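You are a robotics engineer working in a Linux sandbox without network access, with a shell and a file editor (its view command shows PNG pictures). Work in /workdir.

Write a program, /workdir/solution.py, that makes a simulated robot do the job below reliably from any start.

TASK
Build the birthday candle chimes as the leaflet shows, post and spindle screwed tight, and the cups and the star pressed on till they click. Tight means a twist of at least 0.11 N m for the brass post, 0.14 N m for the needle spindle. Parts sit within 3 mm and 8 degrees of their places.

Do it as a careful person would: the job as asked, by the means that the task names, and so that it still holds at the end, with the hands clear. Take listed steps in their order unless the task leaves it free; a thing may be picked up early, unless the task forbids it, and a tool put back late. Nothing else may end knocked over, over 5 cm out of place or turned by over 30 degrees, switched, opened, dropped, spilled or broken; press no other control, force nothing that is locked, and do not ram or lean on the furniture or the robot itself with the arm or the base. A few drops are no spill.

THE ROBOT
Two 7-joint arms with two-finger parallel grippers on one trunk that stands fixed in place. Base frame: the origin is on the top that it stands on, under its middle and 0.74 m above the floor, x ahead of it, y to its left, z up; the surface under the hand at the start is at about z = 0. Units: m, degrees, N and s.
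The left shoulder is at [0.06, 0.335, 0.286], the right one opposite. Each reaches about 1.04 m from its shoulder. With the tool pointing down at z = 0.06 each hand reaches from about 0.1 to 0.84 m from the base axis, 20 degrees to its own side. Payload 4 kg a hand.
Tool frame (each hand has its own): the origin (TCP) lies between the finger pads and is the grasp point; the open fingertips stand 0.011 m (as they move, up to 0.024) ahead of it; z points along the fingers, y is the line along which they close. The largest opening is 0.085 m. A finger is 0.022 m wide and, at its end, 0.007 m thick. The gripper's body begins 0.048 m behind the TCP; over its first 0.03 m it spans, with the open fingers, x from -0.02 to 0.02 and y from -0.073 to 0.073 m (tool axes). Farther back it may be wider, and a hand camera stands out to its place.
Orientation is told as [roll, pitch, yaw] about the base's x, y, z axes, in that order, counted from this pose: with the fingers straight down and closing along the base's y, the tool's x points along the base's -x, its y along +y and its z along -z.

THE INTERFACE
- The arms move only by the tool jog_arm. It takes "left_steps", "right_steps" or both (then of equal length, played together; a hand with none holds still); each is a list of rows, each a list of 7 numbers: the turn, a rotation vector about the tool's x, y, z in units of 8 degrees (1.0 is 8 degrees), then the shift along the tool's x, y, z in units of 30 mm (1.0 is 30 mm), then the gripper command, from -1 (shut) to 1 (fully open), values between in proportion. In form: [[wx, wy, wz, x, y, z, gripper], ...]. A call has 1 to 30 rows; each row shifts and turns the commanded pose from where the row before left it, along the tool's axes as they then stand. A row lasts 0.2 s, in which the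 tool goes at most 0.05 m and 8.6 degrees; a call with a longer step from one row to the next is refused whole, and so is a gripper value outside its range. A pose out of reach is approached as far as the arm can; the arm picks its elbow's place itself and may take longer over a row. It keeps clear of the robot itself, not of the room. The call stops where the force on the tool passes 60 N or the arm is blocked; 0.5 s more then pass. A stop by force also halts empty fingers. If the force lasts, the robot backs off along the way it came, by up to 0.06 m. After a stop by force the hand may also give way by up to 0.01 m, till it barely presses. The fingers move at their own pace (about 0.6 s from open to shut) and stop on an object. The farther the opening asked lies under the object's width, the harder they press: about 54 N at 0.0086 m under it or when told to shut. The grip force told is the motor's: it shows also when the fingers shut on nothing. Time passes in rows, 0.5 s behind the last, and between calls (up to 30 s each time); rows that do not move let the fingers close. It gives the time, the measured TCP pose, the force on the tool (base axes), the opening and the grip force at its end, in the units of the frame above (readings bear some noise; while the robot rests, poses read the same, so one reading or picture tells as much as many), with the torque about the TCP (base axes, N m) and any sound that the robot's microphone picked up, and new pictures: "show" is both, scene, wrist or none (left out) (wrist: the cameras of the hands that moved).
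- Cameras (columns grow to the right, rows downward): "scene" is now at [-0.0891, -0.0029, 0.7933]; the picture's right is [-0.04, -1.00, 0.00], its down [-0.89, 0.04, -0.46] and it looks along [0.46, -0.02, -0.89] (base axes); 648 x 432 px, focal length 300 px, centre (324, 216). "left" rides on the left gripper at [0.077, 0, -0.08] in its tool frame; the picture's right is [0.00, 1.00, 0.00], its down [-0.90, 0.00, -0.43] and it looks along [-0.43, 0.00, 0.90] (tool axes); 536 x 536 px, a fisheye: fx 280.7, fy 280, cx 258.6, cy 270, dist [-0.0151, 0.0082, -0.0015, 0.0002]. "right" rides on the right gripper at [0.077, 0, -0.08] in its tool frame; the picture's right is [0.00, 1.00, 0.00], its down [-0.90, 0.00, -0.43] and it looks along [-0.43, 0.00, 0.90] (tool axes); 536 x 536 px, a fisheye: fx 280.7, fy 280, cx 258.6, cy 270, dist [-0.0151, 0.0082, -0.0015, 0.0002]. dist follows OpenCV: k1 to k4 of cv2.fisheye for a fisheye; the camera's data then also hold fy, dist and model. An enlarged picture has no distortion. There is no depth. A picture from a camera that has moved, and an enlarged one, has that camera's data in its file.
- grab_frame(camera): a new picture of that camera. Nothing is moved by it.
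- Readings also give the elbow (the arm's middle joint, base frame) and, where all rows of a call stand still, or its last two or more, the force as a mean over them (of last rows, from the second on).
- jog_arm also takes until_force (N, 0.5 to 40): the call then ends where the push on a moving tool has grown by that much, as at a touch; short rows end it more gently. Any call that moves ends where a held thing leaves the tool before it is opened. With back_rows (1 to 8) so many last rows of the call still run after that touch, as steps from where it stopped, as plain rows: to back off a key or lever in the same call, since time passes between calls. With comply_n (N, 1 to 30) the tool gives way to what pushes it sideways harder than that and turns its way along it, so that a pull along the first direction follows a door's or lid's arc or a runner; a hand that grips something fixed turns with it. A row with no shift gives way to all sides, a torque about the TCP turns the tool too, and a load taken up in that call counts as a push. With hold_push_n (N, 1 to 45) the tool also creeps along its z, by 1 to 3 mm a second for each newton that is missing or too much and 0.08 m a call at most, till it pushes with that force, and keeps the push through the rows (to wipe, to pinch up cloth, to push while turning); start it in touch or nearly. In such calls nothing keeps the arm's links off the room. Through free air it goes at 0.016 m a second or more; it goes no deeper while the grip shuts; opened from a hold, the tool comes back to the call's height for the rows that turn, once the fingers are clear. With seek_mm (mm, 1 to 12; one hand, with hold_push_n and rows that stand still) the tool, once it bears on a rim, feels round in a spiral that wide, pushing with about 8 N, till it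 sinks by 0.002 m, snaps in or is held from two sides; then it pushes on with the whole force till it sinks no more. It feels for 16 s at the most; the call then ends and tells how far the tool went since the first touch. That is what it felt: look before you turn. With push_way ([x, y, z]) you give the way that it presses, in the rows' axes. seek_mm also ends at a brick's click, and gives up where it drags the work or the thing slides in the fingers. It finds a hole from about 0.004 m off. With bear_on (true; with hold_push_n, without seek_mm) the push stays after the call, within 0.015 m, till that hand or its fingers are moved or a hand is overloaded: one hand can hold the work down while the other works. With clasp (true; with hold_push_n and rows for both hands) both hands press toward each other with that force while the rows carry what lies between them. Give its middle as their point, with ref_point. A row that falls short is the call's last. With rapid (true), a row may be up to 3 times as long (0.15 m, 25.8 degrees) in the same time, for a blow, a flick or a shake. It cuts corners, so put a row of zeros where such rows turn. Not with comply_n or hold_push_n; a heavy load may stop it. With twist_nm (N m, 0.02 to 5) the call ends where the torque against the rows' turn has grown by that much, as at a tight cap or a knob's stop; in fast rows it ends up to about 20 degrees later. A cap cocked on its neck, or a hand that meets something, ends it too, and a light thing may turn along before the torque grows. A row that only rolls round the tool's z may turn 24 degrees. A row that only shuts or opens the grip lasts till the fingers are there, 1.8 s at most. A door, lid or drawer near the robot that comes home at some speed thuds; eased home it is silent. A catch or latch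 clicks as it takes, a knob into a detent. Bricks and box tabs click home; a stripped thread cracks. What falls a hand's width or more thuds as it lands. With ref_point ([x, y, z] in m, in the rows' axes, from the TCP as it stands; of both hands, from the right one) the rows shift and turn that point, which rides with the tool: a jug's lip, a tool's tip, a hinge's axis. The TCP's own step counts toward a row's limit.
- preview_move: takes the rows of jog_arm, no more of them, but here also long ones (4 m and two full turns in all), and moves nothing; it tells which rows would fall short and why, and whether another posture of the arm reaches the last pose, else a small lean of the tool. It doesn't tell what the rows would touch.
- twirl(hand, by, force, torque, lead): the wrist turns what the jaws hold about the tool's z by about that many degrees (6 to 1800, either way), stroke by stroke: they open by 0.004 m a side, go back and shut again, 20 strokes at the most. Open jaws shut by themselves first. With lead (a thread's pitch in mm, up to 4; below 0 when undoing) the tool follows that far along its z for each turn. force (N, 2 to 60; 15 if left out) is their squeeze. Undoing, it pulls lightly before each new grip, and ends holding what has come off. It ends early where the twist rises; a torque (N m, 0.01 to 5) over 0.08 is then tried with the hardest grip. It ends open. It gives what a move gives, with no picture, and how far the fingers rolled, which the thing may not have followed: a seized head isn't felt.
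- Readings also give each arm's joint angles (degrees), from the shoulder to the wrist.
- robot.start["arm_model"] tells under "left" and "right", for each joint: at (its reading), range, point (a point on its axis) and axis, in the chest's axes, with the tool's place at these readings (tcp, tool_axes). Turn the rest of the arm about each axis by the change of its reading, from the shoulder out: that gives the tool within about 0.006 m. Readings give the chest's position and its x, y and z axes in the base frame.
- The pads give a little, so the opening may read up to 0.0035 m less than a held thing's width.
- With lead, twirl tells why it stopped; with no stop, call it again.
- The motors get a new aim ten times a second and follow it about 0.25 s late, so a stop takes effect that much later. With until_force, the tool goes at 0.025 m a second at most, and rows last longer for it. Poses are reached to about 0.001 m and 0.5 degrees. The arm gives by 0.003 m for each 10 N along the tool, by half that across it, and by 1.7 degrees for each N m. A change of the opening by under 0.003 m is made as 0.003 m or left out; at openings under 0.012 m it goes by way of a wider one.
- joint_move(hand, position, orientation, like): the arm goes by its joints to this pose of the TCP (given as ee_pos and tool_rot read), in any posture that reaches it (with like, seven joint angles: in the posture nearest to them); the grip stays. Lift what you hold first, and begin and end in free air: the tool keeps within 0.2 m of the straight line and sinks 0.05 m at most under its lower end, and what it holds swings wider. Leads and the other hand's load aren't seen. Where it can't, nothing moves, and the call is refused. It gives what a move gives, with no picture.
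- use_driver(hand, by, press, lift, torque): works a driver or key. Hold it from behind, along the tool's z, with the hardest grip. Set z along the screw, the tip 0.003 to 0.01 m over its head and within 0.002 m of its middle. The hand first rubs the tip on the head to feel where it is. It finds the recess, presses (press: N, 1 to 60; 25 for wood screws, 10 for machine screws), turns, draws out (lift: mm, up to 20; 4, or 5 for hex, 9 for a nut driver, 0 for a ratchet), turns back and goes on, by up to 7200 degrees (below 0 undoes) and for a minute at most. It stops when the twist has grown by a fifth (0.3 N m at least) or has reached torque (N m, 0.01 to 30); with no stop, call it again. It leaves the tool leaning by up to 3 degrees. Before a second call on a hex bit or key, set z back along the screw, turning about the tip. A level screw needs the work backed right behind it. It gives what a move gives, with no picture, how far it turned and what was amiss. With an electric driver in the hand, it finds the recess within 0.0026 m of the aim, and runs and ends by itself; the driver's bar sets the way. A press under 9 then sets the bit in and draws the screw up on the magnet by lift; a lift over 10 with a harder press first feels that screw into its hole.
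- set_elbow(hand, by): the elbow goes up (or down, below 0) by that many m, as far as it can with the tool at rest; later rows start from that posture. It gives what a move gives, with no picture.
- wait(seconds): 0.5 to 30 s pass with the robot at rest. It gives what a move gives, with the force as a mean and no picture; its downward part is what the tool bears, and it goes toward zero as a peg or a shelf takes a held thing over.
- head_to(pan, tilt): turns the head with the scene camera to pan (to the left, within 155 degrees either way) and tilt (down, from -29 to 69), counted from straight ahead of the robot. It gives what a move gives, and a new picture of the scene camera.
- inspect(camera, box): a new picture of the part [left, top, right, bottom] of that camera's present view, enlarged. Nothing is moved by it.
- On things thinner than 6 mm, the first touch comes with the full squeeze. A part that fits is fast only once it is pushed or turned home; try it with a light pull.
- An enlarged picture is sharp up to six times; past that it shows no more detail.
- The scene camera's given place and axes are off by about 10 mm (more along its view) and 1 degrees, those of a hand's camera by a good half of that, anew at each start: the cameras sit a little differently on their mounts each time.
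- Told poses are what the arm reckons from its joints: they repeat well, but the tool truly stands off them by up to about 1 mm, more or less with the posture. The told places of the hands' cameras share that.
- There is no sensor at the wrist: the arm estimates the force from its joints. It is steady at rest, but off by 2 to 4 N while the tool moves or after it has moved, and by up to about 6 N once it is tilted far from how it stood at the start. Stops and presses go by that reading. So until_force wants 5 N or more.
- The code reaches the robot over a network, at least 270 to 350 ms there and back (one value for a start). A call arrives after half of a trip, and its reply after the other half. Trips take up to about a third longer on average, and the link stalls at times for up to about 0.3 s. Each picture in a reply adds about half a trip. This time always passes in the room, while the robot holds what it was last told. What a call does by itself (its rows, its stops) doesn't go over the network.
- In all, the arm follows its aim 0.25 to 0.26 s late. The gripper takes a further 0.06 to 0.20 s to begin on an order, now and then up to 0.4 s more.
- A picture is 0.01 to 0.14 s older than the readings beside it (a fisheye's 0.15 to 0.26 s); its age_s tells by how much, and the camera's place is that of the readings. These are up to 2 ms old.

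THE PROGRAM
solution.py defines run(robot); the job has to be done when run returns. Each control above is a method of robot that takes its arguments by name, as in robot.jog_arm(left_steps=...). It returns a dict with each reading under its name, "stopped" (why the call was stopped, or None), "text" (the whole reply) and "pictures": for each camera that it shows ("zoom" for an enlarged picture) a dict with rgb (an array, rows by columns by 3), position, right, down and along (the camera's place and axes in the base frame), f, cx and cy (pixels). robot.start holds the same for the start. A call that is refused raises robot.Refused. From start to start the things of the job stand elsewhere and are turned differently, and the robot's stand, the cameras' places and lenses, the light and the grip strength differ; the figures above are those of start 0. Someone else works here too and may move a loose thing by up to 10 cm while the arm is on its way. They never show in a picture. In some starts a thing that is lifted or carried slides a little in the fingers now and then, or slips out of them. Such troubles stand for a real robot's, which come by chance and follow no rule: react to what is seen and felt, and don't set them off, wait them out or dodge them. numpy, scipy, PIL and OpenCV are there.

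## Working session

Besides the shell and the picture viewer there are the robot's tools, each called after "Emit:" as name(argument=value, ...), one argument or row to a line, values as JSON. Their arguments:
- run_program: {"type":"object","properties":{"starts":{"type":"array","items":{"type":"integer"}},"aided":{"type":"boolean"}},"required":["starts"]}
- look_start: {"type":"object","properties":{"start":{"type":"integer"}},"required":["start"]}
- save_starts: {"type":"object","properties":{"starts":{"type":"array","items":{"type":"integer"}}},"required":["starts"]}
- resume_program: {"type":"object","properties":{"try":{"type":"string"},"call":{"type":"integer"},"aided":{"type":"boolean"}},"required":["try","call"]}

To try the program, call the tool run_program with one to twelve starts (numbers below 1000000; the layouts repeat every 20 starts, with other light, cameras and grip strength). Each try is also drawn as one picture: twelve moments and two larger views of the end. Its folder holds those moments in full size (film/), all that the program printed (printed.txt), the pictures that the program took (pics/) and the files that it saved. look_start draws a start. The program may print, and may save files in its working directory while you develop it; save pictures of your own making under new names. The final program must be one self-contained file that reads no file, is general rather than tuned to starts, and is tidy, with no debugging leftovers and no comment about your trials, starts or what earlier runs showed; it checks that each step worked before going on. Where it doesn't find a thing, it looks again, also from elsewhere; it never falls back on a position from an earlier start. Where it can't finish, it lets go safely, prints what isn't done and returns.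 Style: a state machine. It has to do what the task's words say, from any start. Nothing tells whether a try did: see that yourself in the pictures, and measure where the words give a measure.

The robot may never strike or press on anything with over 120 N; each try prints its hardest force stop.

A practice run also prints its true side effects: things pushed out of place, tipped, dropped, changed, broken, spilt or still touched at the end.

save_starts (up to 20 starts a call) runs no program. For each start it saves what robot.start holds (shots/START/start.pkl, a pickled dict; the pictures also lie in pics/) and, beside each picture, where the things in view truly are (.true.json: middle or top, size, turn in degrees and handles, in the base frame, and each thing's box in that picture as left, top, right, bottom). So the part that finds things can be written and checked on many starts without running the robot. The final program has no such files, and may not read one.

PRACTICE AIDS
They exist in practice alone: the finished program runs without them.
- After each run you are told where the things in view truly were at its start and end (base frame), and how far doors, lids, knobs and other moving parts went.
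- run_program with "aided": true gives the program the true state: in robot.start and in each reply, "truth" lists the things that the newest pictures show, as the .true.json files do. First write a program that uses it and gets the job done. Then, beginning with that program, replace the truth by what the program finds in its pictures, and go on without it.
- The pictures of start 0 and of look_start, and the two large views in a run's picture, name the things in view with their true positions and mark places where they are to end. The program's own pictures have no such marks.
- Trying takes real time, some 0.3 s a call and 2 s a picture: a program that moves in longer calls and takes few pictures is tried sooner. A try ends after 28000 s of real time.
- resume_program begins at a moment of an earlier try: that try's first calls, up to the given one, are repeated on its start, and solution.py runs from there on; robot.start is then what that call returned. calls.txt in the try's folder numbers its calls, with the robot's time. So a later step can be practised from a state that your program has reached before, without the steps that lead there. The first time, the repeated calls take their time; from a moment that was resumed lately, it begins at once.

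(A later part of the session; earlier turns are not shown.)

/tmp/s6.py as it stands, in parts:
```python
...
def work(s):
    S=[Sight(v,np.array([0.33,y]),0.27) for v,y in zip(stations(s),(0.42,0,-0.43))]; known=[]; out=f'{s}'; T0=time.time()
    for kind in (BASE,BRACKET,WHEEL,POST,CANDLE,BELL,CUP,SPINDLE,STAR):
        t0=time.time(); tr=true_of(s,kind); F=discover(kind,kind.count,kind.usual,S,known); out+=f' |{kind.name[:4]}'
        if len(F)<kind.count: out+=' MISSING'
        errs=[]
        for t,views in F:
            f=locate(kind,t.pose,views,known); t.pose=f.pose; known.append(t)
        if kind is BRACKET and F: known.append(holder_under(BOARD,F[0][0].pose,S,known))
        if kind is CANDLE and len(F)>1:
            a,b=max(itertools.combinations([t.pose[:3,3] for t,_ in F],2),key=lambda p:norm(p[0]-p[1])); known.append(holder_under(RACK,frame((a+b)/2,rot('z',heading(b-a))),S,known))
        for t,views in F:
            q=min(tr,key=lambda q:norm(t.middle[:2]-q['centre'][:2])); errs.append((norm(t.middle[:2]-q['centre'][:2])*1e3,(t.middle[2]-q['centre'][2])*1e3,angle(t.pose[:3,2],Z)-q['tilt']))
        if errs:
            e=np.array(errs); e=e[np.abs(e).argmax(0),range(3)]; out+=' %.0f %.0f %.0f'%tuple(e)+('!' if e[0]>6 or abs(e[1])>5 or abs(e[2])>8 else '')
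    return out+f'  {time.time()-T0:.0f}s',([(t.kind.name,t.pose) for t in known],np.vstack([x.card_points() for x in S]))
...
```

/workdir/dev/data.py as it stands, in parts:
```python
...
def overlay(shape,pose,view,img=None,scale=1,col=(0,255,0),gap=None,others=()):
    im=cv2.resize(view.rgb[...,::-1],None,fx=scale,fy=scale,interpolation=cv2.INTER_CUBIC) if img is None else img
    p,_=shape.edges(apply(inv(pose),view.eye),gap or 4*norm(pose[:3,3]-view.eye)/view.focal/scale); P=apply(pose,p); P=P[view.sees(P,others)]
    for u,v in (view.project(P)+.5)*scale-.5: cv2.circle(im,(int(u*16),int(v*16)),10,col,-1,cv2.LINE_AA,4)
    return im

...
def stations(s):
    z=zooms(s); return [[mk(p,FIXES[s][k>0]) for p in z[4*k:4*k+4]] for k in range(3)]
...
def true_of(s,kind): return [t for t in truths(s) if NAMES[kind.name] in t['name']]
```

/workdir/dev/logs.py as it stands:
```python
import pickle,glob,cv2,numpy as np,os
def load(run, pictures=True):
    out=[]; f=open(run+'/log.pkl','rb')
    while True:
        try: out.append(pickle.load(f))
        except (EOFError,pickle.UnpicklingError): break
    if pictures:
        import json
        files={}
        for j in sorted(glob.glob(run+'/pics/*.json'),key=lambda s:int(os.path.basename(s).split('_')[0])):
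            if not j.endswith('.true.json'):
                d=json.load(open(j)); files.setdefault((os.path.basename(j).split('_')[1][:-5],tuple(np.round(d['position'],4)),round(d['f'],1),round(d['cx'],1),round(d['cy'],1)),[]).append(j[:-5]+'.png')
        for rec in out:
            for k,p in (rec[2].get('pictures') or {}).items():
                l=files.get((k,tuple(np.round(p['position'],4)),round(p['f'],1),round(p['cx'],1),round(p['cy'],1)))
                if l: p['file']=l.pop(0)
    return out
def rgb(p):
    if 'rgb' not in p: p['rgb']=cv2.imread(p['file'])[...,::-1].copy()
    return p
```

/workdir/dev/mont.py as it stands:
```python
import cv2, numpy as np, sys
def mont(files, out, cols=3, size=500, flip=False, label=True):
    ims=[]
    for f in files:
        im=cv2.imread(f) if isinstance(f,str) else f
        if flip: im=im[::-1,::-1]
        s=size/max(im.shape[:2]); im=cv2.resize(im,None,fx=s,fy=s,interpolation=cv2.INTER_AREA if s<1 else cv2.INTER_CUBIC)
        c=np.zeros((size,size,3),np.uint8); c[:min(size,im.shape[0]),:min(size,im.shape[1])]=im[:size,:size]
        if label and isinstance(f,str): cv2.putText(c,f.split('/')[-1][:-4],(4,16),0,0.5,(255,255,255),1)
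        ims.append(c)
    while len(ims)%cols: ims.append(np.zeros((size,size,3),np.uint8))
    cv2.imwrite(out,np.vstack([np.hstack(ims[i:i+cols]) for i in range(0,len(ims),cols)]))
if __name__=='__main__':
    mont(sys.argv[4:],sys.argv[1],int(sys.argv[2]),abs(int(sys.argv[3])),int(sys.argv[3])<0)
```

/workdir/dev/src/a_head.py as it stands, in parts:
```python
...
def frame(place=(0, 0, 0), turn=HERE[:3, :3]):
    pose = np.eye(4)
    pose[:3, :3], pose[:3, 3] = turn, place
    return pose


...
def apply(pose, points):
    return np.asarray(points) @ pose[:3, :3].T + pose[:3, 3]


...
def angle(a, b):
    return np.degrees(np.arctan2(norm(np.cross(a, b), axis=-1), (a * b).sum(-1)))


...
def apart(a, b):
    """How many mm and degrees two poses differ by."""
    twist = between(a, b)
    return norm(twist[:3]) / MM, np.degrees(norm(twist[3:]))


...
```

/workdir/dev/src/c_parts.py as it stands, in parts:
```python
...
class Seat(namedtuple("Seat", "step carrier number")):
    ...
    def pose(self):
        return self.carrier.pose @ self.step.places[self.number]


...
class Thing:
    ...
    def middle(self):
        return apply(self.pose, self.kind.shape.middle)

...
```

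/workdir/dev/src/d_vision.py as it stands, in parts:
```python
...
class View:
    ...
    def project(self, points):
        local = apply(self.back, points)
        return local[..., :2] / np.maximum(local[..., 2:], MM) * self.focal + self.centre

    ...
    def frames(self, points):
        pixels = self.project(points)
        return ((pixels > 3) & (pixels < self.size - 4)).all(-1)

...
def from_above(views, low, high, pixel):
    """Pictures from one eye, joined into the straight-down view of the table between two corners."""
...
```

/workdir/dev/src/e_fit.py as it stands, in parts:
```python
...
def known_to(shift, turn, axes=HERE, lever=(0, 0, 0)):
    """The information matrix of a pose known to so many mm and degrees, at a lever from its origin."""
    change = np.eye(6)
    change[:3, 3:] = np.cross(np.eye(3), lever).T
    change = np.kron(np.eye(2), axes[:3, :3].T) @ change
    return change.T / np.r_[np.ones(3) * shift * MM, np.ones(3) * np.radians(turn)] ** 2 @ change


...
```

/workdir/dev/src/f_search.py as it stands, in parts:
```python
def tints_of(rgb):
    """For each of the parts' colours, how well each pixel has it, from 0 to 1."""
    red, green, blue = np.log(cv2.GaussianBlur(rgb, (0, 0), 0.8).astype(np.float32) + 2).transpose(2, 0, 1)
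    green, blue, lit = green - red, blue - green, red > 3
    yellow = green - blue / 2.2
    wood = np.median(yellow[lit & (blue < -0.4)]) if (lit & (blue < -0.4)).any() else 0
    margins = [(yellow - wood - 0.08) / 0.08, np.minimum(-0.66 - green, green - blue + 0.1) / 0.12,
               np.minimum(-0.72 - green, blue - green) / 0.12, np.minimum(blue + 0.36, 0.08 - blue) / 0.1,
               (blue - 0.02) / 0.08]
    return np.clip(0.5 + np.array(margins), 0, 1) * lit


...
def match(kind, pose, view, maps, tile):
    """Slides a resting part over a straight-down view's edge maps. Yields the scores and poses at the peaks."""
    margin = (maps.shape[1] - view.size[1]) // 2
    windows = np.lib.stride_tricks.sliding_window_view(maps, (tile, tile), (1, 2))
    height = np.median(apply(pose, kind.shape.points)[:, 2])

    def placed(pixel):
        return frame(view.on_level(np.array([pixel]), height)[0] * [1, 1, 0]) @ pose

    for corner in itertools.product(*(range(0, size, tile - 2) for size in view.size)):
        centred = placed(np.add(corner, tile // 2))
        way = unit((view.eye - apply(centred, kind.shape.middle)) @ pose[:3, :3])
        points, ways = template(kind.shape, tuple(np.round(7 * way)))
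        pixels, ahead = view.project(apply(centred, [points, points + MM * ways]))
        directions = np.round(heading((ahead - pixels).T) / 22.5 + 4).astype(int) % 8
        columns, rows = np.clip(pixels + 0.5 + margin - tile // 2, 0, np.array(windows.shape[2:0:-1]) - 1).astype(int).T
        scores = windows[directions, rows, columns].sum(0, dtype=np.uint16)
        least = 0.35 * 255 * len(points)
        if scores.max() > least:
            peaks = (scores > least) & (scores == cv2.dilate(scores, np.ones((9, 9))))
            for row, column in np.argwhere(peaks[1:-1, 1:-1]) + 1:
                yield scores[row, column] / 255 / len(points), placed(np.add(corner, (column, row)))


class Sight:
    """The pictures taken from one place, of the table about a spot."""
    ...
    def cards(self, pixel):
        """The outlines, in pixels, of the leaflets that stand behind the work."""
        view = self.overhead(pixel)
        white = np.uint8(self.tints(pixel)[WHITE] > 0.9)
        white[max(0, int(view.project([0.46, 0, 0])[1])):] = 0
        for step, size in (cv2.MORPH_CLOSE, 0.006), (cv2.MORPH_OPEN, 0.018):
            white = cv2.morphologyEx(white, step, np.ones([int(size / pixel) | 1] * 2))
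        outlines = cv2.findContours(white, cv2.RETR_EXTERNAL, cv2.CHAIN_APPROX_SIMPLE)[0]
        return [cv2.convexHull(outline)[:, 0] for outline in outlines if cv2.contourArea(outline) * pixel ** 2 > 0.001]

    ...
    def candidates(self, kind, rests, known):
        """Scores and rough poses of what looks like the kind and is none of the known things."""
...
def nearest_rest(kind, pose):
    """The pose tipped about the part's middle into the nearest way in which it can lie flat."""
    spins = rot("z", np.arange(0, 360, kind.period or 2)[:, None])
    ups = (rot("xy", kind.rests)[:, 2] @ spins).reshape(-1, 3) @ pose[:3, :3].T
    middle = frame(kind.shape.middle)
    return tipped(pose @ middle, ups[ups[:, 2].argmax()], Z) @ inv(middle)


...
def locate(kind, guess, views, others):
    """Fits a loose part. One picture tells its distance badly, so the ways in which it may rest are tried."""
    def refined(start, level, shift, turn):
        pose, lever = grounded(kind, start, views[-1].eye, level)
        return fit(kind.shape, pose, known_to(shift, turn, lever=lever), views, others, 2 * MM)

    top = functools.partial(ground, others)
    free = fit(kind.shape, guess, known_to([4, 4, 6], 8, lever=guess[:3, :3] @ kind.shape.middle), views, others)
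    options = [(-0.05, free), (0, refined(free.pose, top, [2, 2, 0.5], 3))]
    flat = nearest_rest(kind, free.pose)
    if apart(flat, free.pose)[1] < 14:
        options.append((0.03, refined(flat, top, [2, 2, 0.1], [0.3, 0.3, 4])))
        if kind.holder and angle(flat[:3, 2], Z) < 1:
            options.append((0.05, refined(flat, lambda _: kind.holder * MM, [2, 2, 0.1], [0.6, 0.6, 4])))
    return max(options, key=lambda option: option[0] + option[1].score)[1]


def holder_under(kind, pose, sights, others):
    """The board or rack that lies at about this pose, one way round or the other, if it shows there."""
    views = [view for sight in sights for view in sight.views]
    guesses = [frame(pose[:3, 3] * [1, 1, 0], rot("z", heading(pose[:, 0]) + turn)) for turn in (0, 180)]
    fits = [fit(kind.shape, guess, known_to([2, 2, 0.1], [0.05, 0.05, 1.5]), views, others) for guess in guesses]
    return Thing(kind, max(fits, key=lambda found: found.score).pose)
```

View /tmp/a.png

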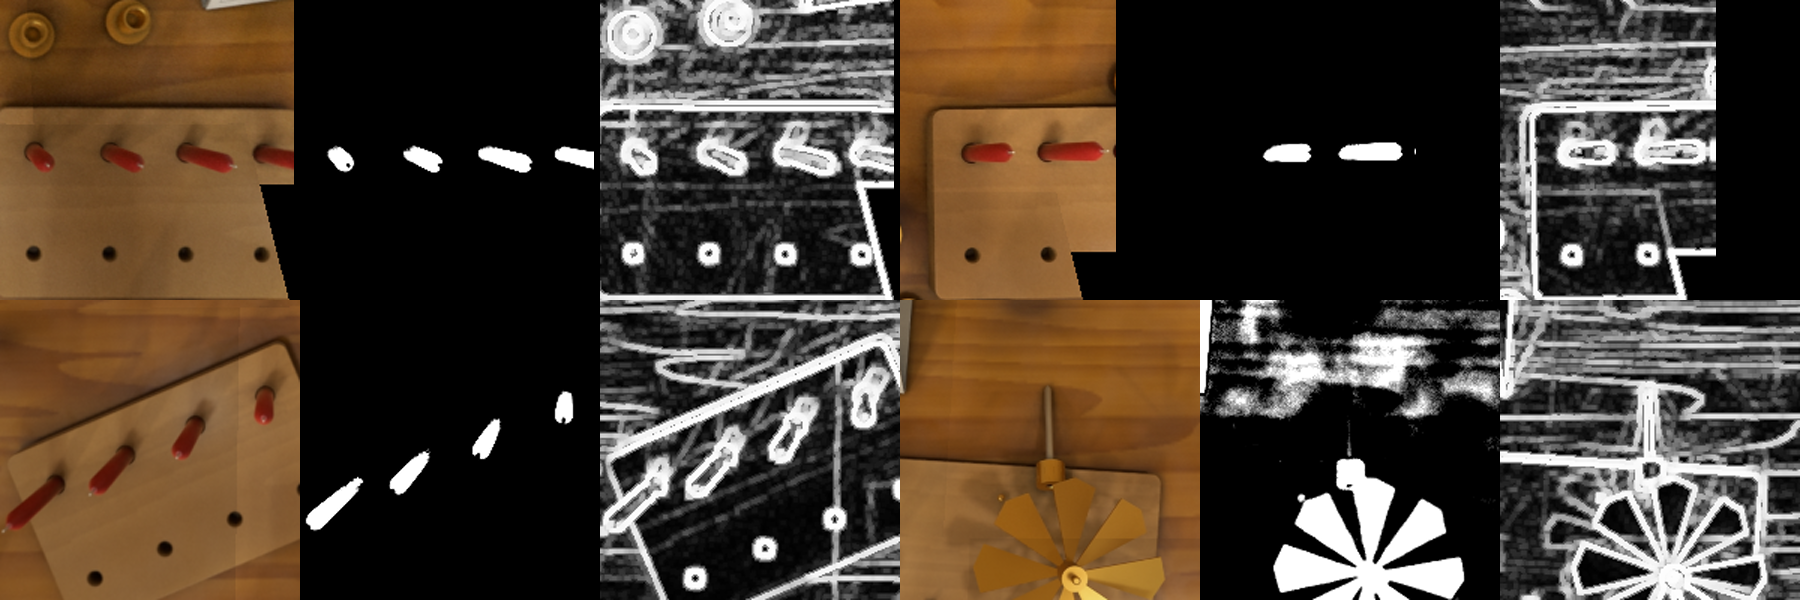

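```bash
cd /workdir; cat > /tmp/s9.py <<'E'
exec(open('/workdir/dev/data.py').read())
TP=pickle.load(open('/workdir/dev/true_poses.pkl','rb'))
R=pickle.load(open('/workdir/dev/found.pkl','rb')); K={k.name:k for k in (BASE,BRACKET,WHEEL,POST,CANDLE,BELL,CUP,SPINDLE,STAR,BOARD,RACK)}
for s in range(1,19):
    P=[p for n,p,*_ in TP[s] if n=='spindle'][0]; B=[p for n,p in R[s][0] if n=='board'][0]; BR=[p for n,p in R[s][0] if n=='bracket'][0]; k=1 if P[1,3]>-0.21 else 2
    S=Sight(stations(s)[k],np.array([0.33,(0.42,0,-0.43)[k]]),0.27); v=S.overhead(0.00125)
    L=np.log(cv2.GaussianBlur(v.rgb,(0,0),0.8).astype(np.float32)+2); g=L[...,1]-L[...,0]; b=L[...,2]-L[...,1]; lit=(L[...,0]>3)&(b<-0.4)
    def col(pts):
        pts=pts[v.frames(pts)]; u,w=v.project(pts).round().astype(int).T; return np.round([np.median(g[w,u]),np.median(b[w,u])],2) if len(pts) else None
    print(s,'wood',np.round([np.median(g[lit]),np.median(b[lit])],2),'needle',col(apply(P,np.linspace([0,0,.03],[0,0,.075],9))),'board',col(apply(B,np.linspace([0,.04,.012],[.15,.05,.012],9))),'bracket',col(apply(BR,np.linspace([.014,0,.004],[.035,0,.004],9))))
s=5; S=Sight(stations(s)[0],np.array([0.33,0.42]),0.27); print(S.cards(0.00125), [(n,p[:3,3]) for n,p in R[s][0][:6]])
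print(sorted([(round(float(a),2),p[:2,3].round(3).tolist()) for a,p in S.candidates(CANDLE,CANDLE.usual,[])])[::-1][:12])
E
OMP_NUM_THREADS=1 timeout 570 python /tmp/s9.py
```

```text
1 wood [-0.42 -0.74] needle [-0.1  -0.15] board [-0.32 -0.53] bracket [-0.   -0.02]
2 wood [-0.45 -0.78] needle [-0.24 -0.4 ] board [-0.34 -0.59] bracket [-0.02 -0.06]
3 wood [-0.43 -0.81] needle [-0.15 -0.24] board [-0.31 -0.53] bracket [ 0.   -0.03]
4 wood [-0.44 -0.79] needle [-0.16 -0.25] board [-0.31 -0.55] bracket [-0.02 -0.05]
5 wood [-0.35 -0.67] needle [-0.08 -0.15] board [-0.2  -0.36] bracket [ 0.01 -0.03]
6 wood [-0.39 -0.64] needle [-0.07 -0.07] board [-0.26 -0.42] bracket [0.   0.01]
7 wood [-0.44 -0.74] needle [-0.11 -0.15] board [-0.35 -0.58] bracket [-0.05 -0.02]
8 wood [-0.5  -0.73] needle [-0.19 -0.2 ] board [-0.35 -0.52] bracket None
9 wood [-0.46 -0.78] needle [-0.15 -0.15] board [-0.35 -0.57] bracket [-0.06 -0.04]
10 wood [-0.43 -0.72] needle [-0.08 -0.09] board [-0.3  -0.49] bracket [-0.01 -0.02]
11 wood [-0.36 -0.74] needle [-0.19 -0.34] board None bracket [0.05 0.  ]
12 wood [-0.43 -0.71] needle [-0.08 -0.1 ] board [-0.33 -0.52] bracket [-0.02 -0.02]
13 wood [-0.41 -0.76] needle [-0.04 -0.11] board [-0.28 -0.76] bracket [ 0.   -0.01]
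14 wood [-0.47 -0.74] needle [-0.08 -0.13] board [-0.33 -0.54] bracket None
15 wood [-0.43 -0.77] needle [-0.05 -0.09] board [-0.32 -0.57] bracket [-0.   -0.03]
16 wood [-0.44 -0.72] needle [-0.09 -0.11] board [-0.29 -0.46] bracket None
17 wood [-0.44 -0.77] needle [-0.18 -0.25] board [-0.34 -0.57] bracket [-0.04 -0.07]
18 wood [-0.52 -0.83] needle [-0.17 -0.17] board [-0.4  -0.57] bracket [-0.15 -0.16]
[array([[426,  22],
       [431,  28],
       [431, 111],
       [368, 111],
       [367, 109],
       [364,  89],
       [361,  68],
       [357,  38],
       [357,  22]], dtype=int32)] [('base', array([0.254, 0.047, 0.   ])), ('bracket', array([ 0.21 , -0.151,  0.022])), ('board', array([ 0.209, -0.15 ,  0.   ])), ('wheel', array([ 0.388, -0.307,  0.007])), ('post', array([ 0.295, -0.105,  0.012])), ('candle', array([0.313, 0.199, 0.   ]))]
[(0.56, [0.31, 0.239]), (0.48, [0.31, 0.182]), (0.42, [0.317, 0.211]), (0.4, [0.277, 0.567]), (0.37, [0.297, 0.588]), (0.36, [0.299, 0.583]), (0.35, [0.319, 0.22])]
```

```bash
cd /workdir; grep -h "candle" runs/018_start5/printed.txt | head; cat > /tmp/s10.py <<'E'
exec(open('/workdir/dev/data.py').read())
ims=[]
for s,k in [(5,0),(17,1)]:
    V=stations(s)[k]; print(V[0].eye)
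    for q in true_of(s,CANDLE):
        T=frame([*q['centre'][:2],0.006]); m=apply(T,[[0,0,0.02],[0,0,0.085]]); vs=[v for v in V if v.frames(m).all()] or V
        v=vs[0]; im=overlay(CANDLE.shape,T,v,scale=4); u,w=(v.project(m.mean(0))*4).astype(int); h=280
        im=np.pad(im,((h,h),(h,h),(0,0))); ims.append(im[w:w+2*h,u:u+2*h])
mont(ims,'/tmp/a.png',4,400)
E
OMP_NUM_THREADS=1 timeout 570 python /tmp/s10.py
```

```text
[0.363 0.418 0.417]
[0.354 0.007 0.408]
```

View /tmp/a.png

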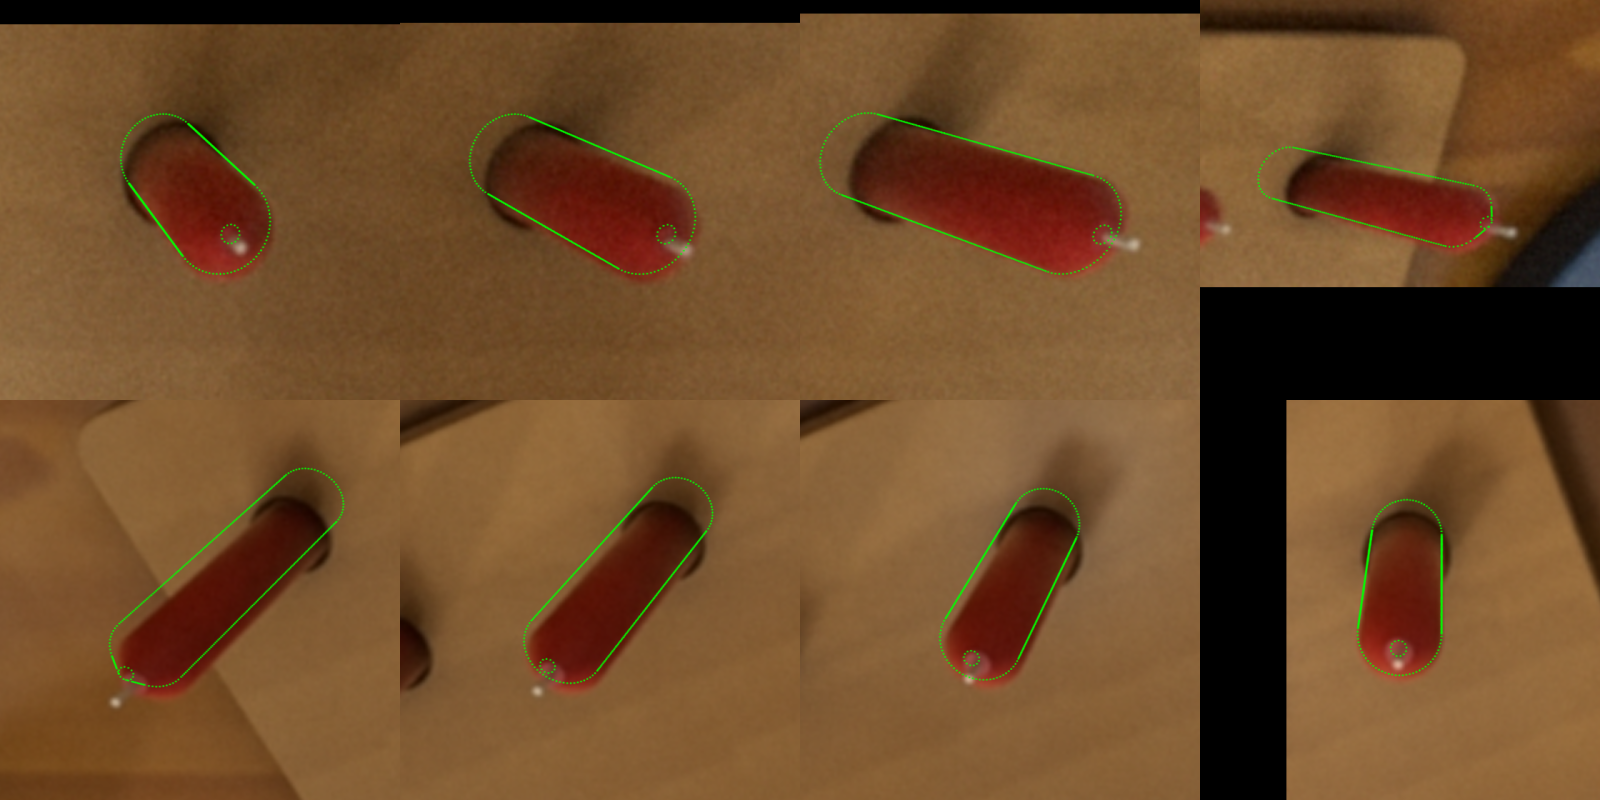

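```bash
cd /workdir; cat > dev/ed.py <<'E'
def sub(f,a,b):
    f='/workdir/dev/src/'+f if '/' not in f else f
    s=open(f).read(); assert s.count(a)==1,(f,a[:60],s.count(a)); open(f,'w').write(s.replace(a,b))
E
python - <<'E'
import sys; sys.path.insert(0,'/workdir/dev')
from ed import sub
f='f_search.py'
sub(f,'range(0, size, tile - 2)','range(0, size, tile)')
sub(f,'np.argwhere(peaks[1:-1, 1:-1]) + 1','np.argwhere(peaks)')
sub(f,'np.minimum(blue + 0.36, 0.08 - blue) / 0.1,','np.minimum((blue + 0.45) / 0.3, (0.08 - blue) / 0.1),')
sub(f,'[WHITE] > 0.9)','[WHITE] > 0.95)')
sub(f,'''    options = [(-0.05, free), (0, refined(free.pose, top, [2, 2, 0.5], 3))]
    flat = nearest_rest(kind, free.pose)
    if apart(flat, free.pose)[1] < 14:
        options.append((0.03, refined(flat, top, [2, 2, 0.1], [0.3, 0.3, 4])))
        if kind.holder and angle(flat[:3, 2], Z) < 1:
            options.append((0.05, refined(flat, lambda _: kind.holder * MM, [2, 2, 0.1], [0.6, 0.6, 4])))
''','''    options = [(-0.16, free), (0, refined(free.pose, top, [2, 2, 0.5], 3))]
    flat = nearest_rest(kind, free.pose)
    if apart(flat, free.pose)[1] < 35:
        options.append((0.06, refined(flat, top, [2, 2, 0.1], [0.3, 0.3, 4])))
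        if kind.holder and angle(flat[:3, 2], Z) < 1:
            options.append((0.1, refined(flat, lambda _: kind.holder * MM, [2, 2, 0.1], [0.5, 0.5, 4])))
''')
sub(f,'''    fits = [fit(kind.shape, guess, known_to([2, 2, 0.1], [0.05, 0.05, 1.5]), views, others) for guess in guesses]
''','''    prior = known_to([4, 4, 0.1], [0.05, 0.05, 2])
    fits = [fit(kind.shape, guess, prior, views, others, 8 * MM) for guess in guesses]
''')
sub(f,"one way round or the other, if it shows there.","one way round or the other.")
s=open('/tmp/s6.py').read()
s=s.replace("        for t,views in F:\n            q=min","        for t,views in F:\n            if kind is CANDLE: t.pose=locate(kind,t.pose,views,[k for k in known if k is not t]).pose; t.pose[2,3]+=0.0035\n            q=min")
s=s.replace("            q=min(tr","            q=min(tr").replace("q['tilt']))\n","q['tilt']))\n            if kind is CANDLE: t.pose[2,3]-=0.0035\n")
open('/tmp/s6.py','w').write(s)
E
OMP_NUM_THREADS=1 timeout 578 python /tmp/s6.py
```

```text
1 |base 1 0 0 |brac 1 -0 0 |whee 2 0 0 |post 2 -0 0 |cand 6 16 0! |bell 1 -0 0 |cup 2 -0 -1 |spin 2 0 0 |star 0 -0 -0  39s
2 |base 1 0 0 |brac 1 -0 0 |whee 0 -0 0 |post 1 -0 0 |cand 5 2 5 |bell 2 -0 0 |cup 2 -0 0 |spin 0 1 -4 |star 1 2 -7  41s
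3 |base 0 0 0 |brac 1 -0 0 |whee 1 0 0 |post 1 -0 0 |cand 5 16 1! |bell 1 -0 0 |cup 1 -0 0 |spin 1 0 -0 |star 2 -0 -0  38s
4 |base 1 0 0 |brac 1 -0 0 |whee 1 5 0 |post 1 -0 0 |cand 8 -0 0! |bell 1 -0 0 |cup 2 -0 0 |spin 4 3 5 |star 1 3 -13!  37s
5 |base 1 0 0 |brac 1 -0 0 |whee 1 0 -0 |post 1 -0 0 |cand 5 -0 1 |bell 1 -0 0 |cup 3 -0 0 |spin 0 0 -0 |star 1 -0 -1  41s
6 |base 2 0 0 |brac 2 -0 0 |whee 1 1 -0 |post 2 1 0 |cand 5 -0 0 |bell 2 -0 0 |cup 2 -0 0 |spin 3 0 0 |star 2 -0 0  41s
7 |base 1 0 0 |brac 2 -0 0 |whee 0 -0 0 |post 1 -0 0 |cand 5 -0 0 |bell 2 -0 0 |cup 1 -0 0 |spin 1 2 -5 |star 1 -0 -0  40s
8 |base 1 0 0 |brac 2 -0 0 |whee 1 0 0 |post 1 -0 0 |cand 6 -0 1! |bell 1 -0 0 |cup 3 -0 0 |spin 3 0 -0 |star 1 -0 0  39s
9 |base 1 0 0 |brac 2 -0 0 |whee 1 5 0 |post 1 -0 0 |cand 5 -0 1 |bell 1 -0 0 |cup 1 -0 0 |spin 1 -2 5 |star 0 -0 -0  41s
10 |base 1 0 0 |brac 1 -0 0 |whee 0 0 -0 |post 2 -0 0 |cand 4 -1 6 |bell 1 -0 0 |cup 1 -0 0 |spin 3 -0 0 |star 0 0 -1  40s
11 |base 1 0 0 |brac 1 -0 0 |whee 0 5 0! |post 1 -0 0 |cand 5 -0 0 |bell 1 -0 0 |cup 2 -0 0 |spin 1 0 -0 |star 2 -0 -0  42s
12 |base 1 0 0 |brac 2 -0 0 |whee 1 2 0 |post 2 -0 0 |cand 6 -0 1 |bell 2 -0 -0 |cup 2 -0 0 |spin 2 3 5 |star 1 -0 -0  45s
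13 |base 1 0 0 |brac 0 -0 0 |whee 1 0 0 |post 1 -0 0 |cand 7 -0 0! |bell 1 -0 2 |cup 2 -0 0 |spin 3 -0 0 |star 1 -0 -0  48s
14 |base 1 0 0 |brac 1 -0 0 |whee 1 -0 0 |post 1 -0 0 |cand 4 -0 0 |bell 2 -2 -1 |cup 1 -1 0 |spin 1 1 -2 |star 1 -0 -1  51s
15 |base 0 0 0 |brac 1 -0 0 |whee 2 -1 0 |post 1 -0 0 |cand 5 -0 0 |bell 2 -0 0 |cup 1 -0 0 |spin 2 0 0 |star 1 4 -11!  50s
16 |base 1 0 0 |brac 1 -0 0 |whee 1 0 0 |post 0 -0 0 |cand 6 -0 0! |bell 1 -0 0 |cup 2 -0 0 |spin 2 0 0 |star 1 -0 0  49s
17 |base 2 0 0 |brac 2 -0 0 |whee 1 0 0 |post 2 -0 0 |cand 6 16 4! |bell 2 -0 0 |cup 2 -0 0 |spin 1 1 -1 |star 3 -0 0  49s
18 |base 1 0 0 |brac 1 -0 0 |whee 1 -0 0 |post 0 -0 0 |cand 3 -0 5 |bell 0 -0 1 |cup 2 -0 0 |spin 3 0 0 |star 2 -0 -1  48s
```

```bash
cd /workdir; cat > /tmp/s11.py <<'E'
exec(open('/workdir/dev/data.py').read())
R=pickle.load(open('/workdir/dev/found.pkl','rb')); K={k.name:k for k in (BASE,BRACKET,WHEEL,POST,CANDLE,BELL,CUP,SPINDLE,STAR,BOARD,RACK)}
ims=[]
for s in (1,3,4,13,17,8):
    T=[Thing(K[n],p) for n,p in R[s][0]]; r=[t for t in T if t.kind is RACK][0]; k=0 if r.middle[1]>0.2 else 1
    v=from_above(stations(s)[k],r.middle[:2]-0.16,r.middle[:2]+0.16,0.0006); im=v.rgb[...,::-1].copy()
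    for t in T: overlay(t.kind.shape,t.pose,v,im,gap=0.003,others=[o for o in T if o is not t])
    ims.append(im)
mont(ims,'/tmp/a.png',3,533)
E
OMP_NUM_THREADS=1 timeout 570 python /tmp/s11.py
```

```text
(no output)
```

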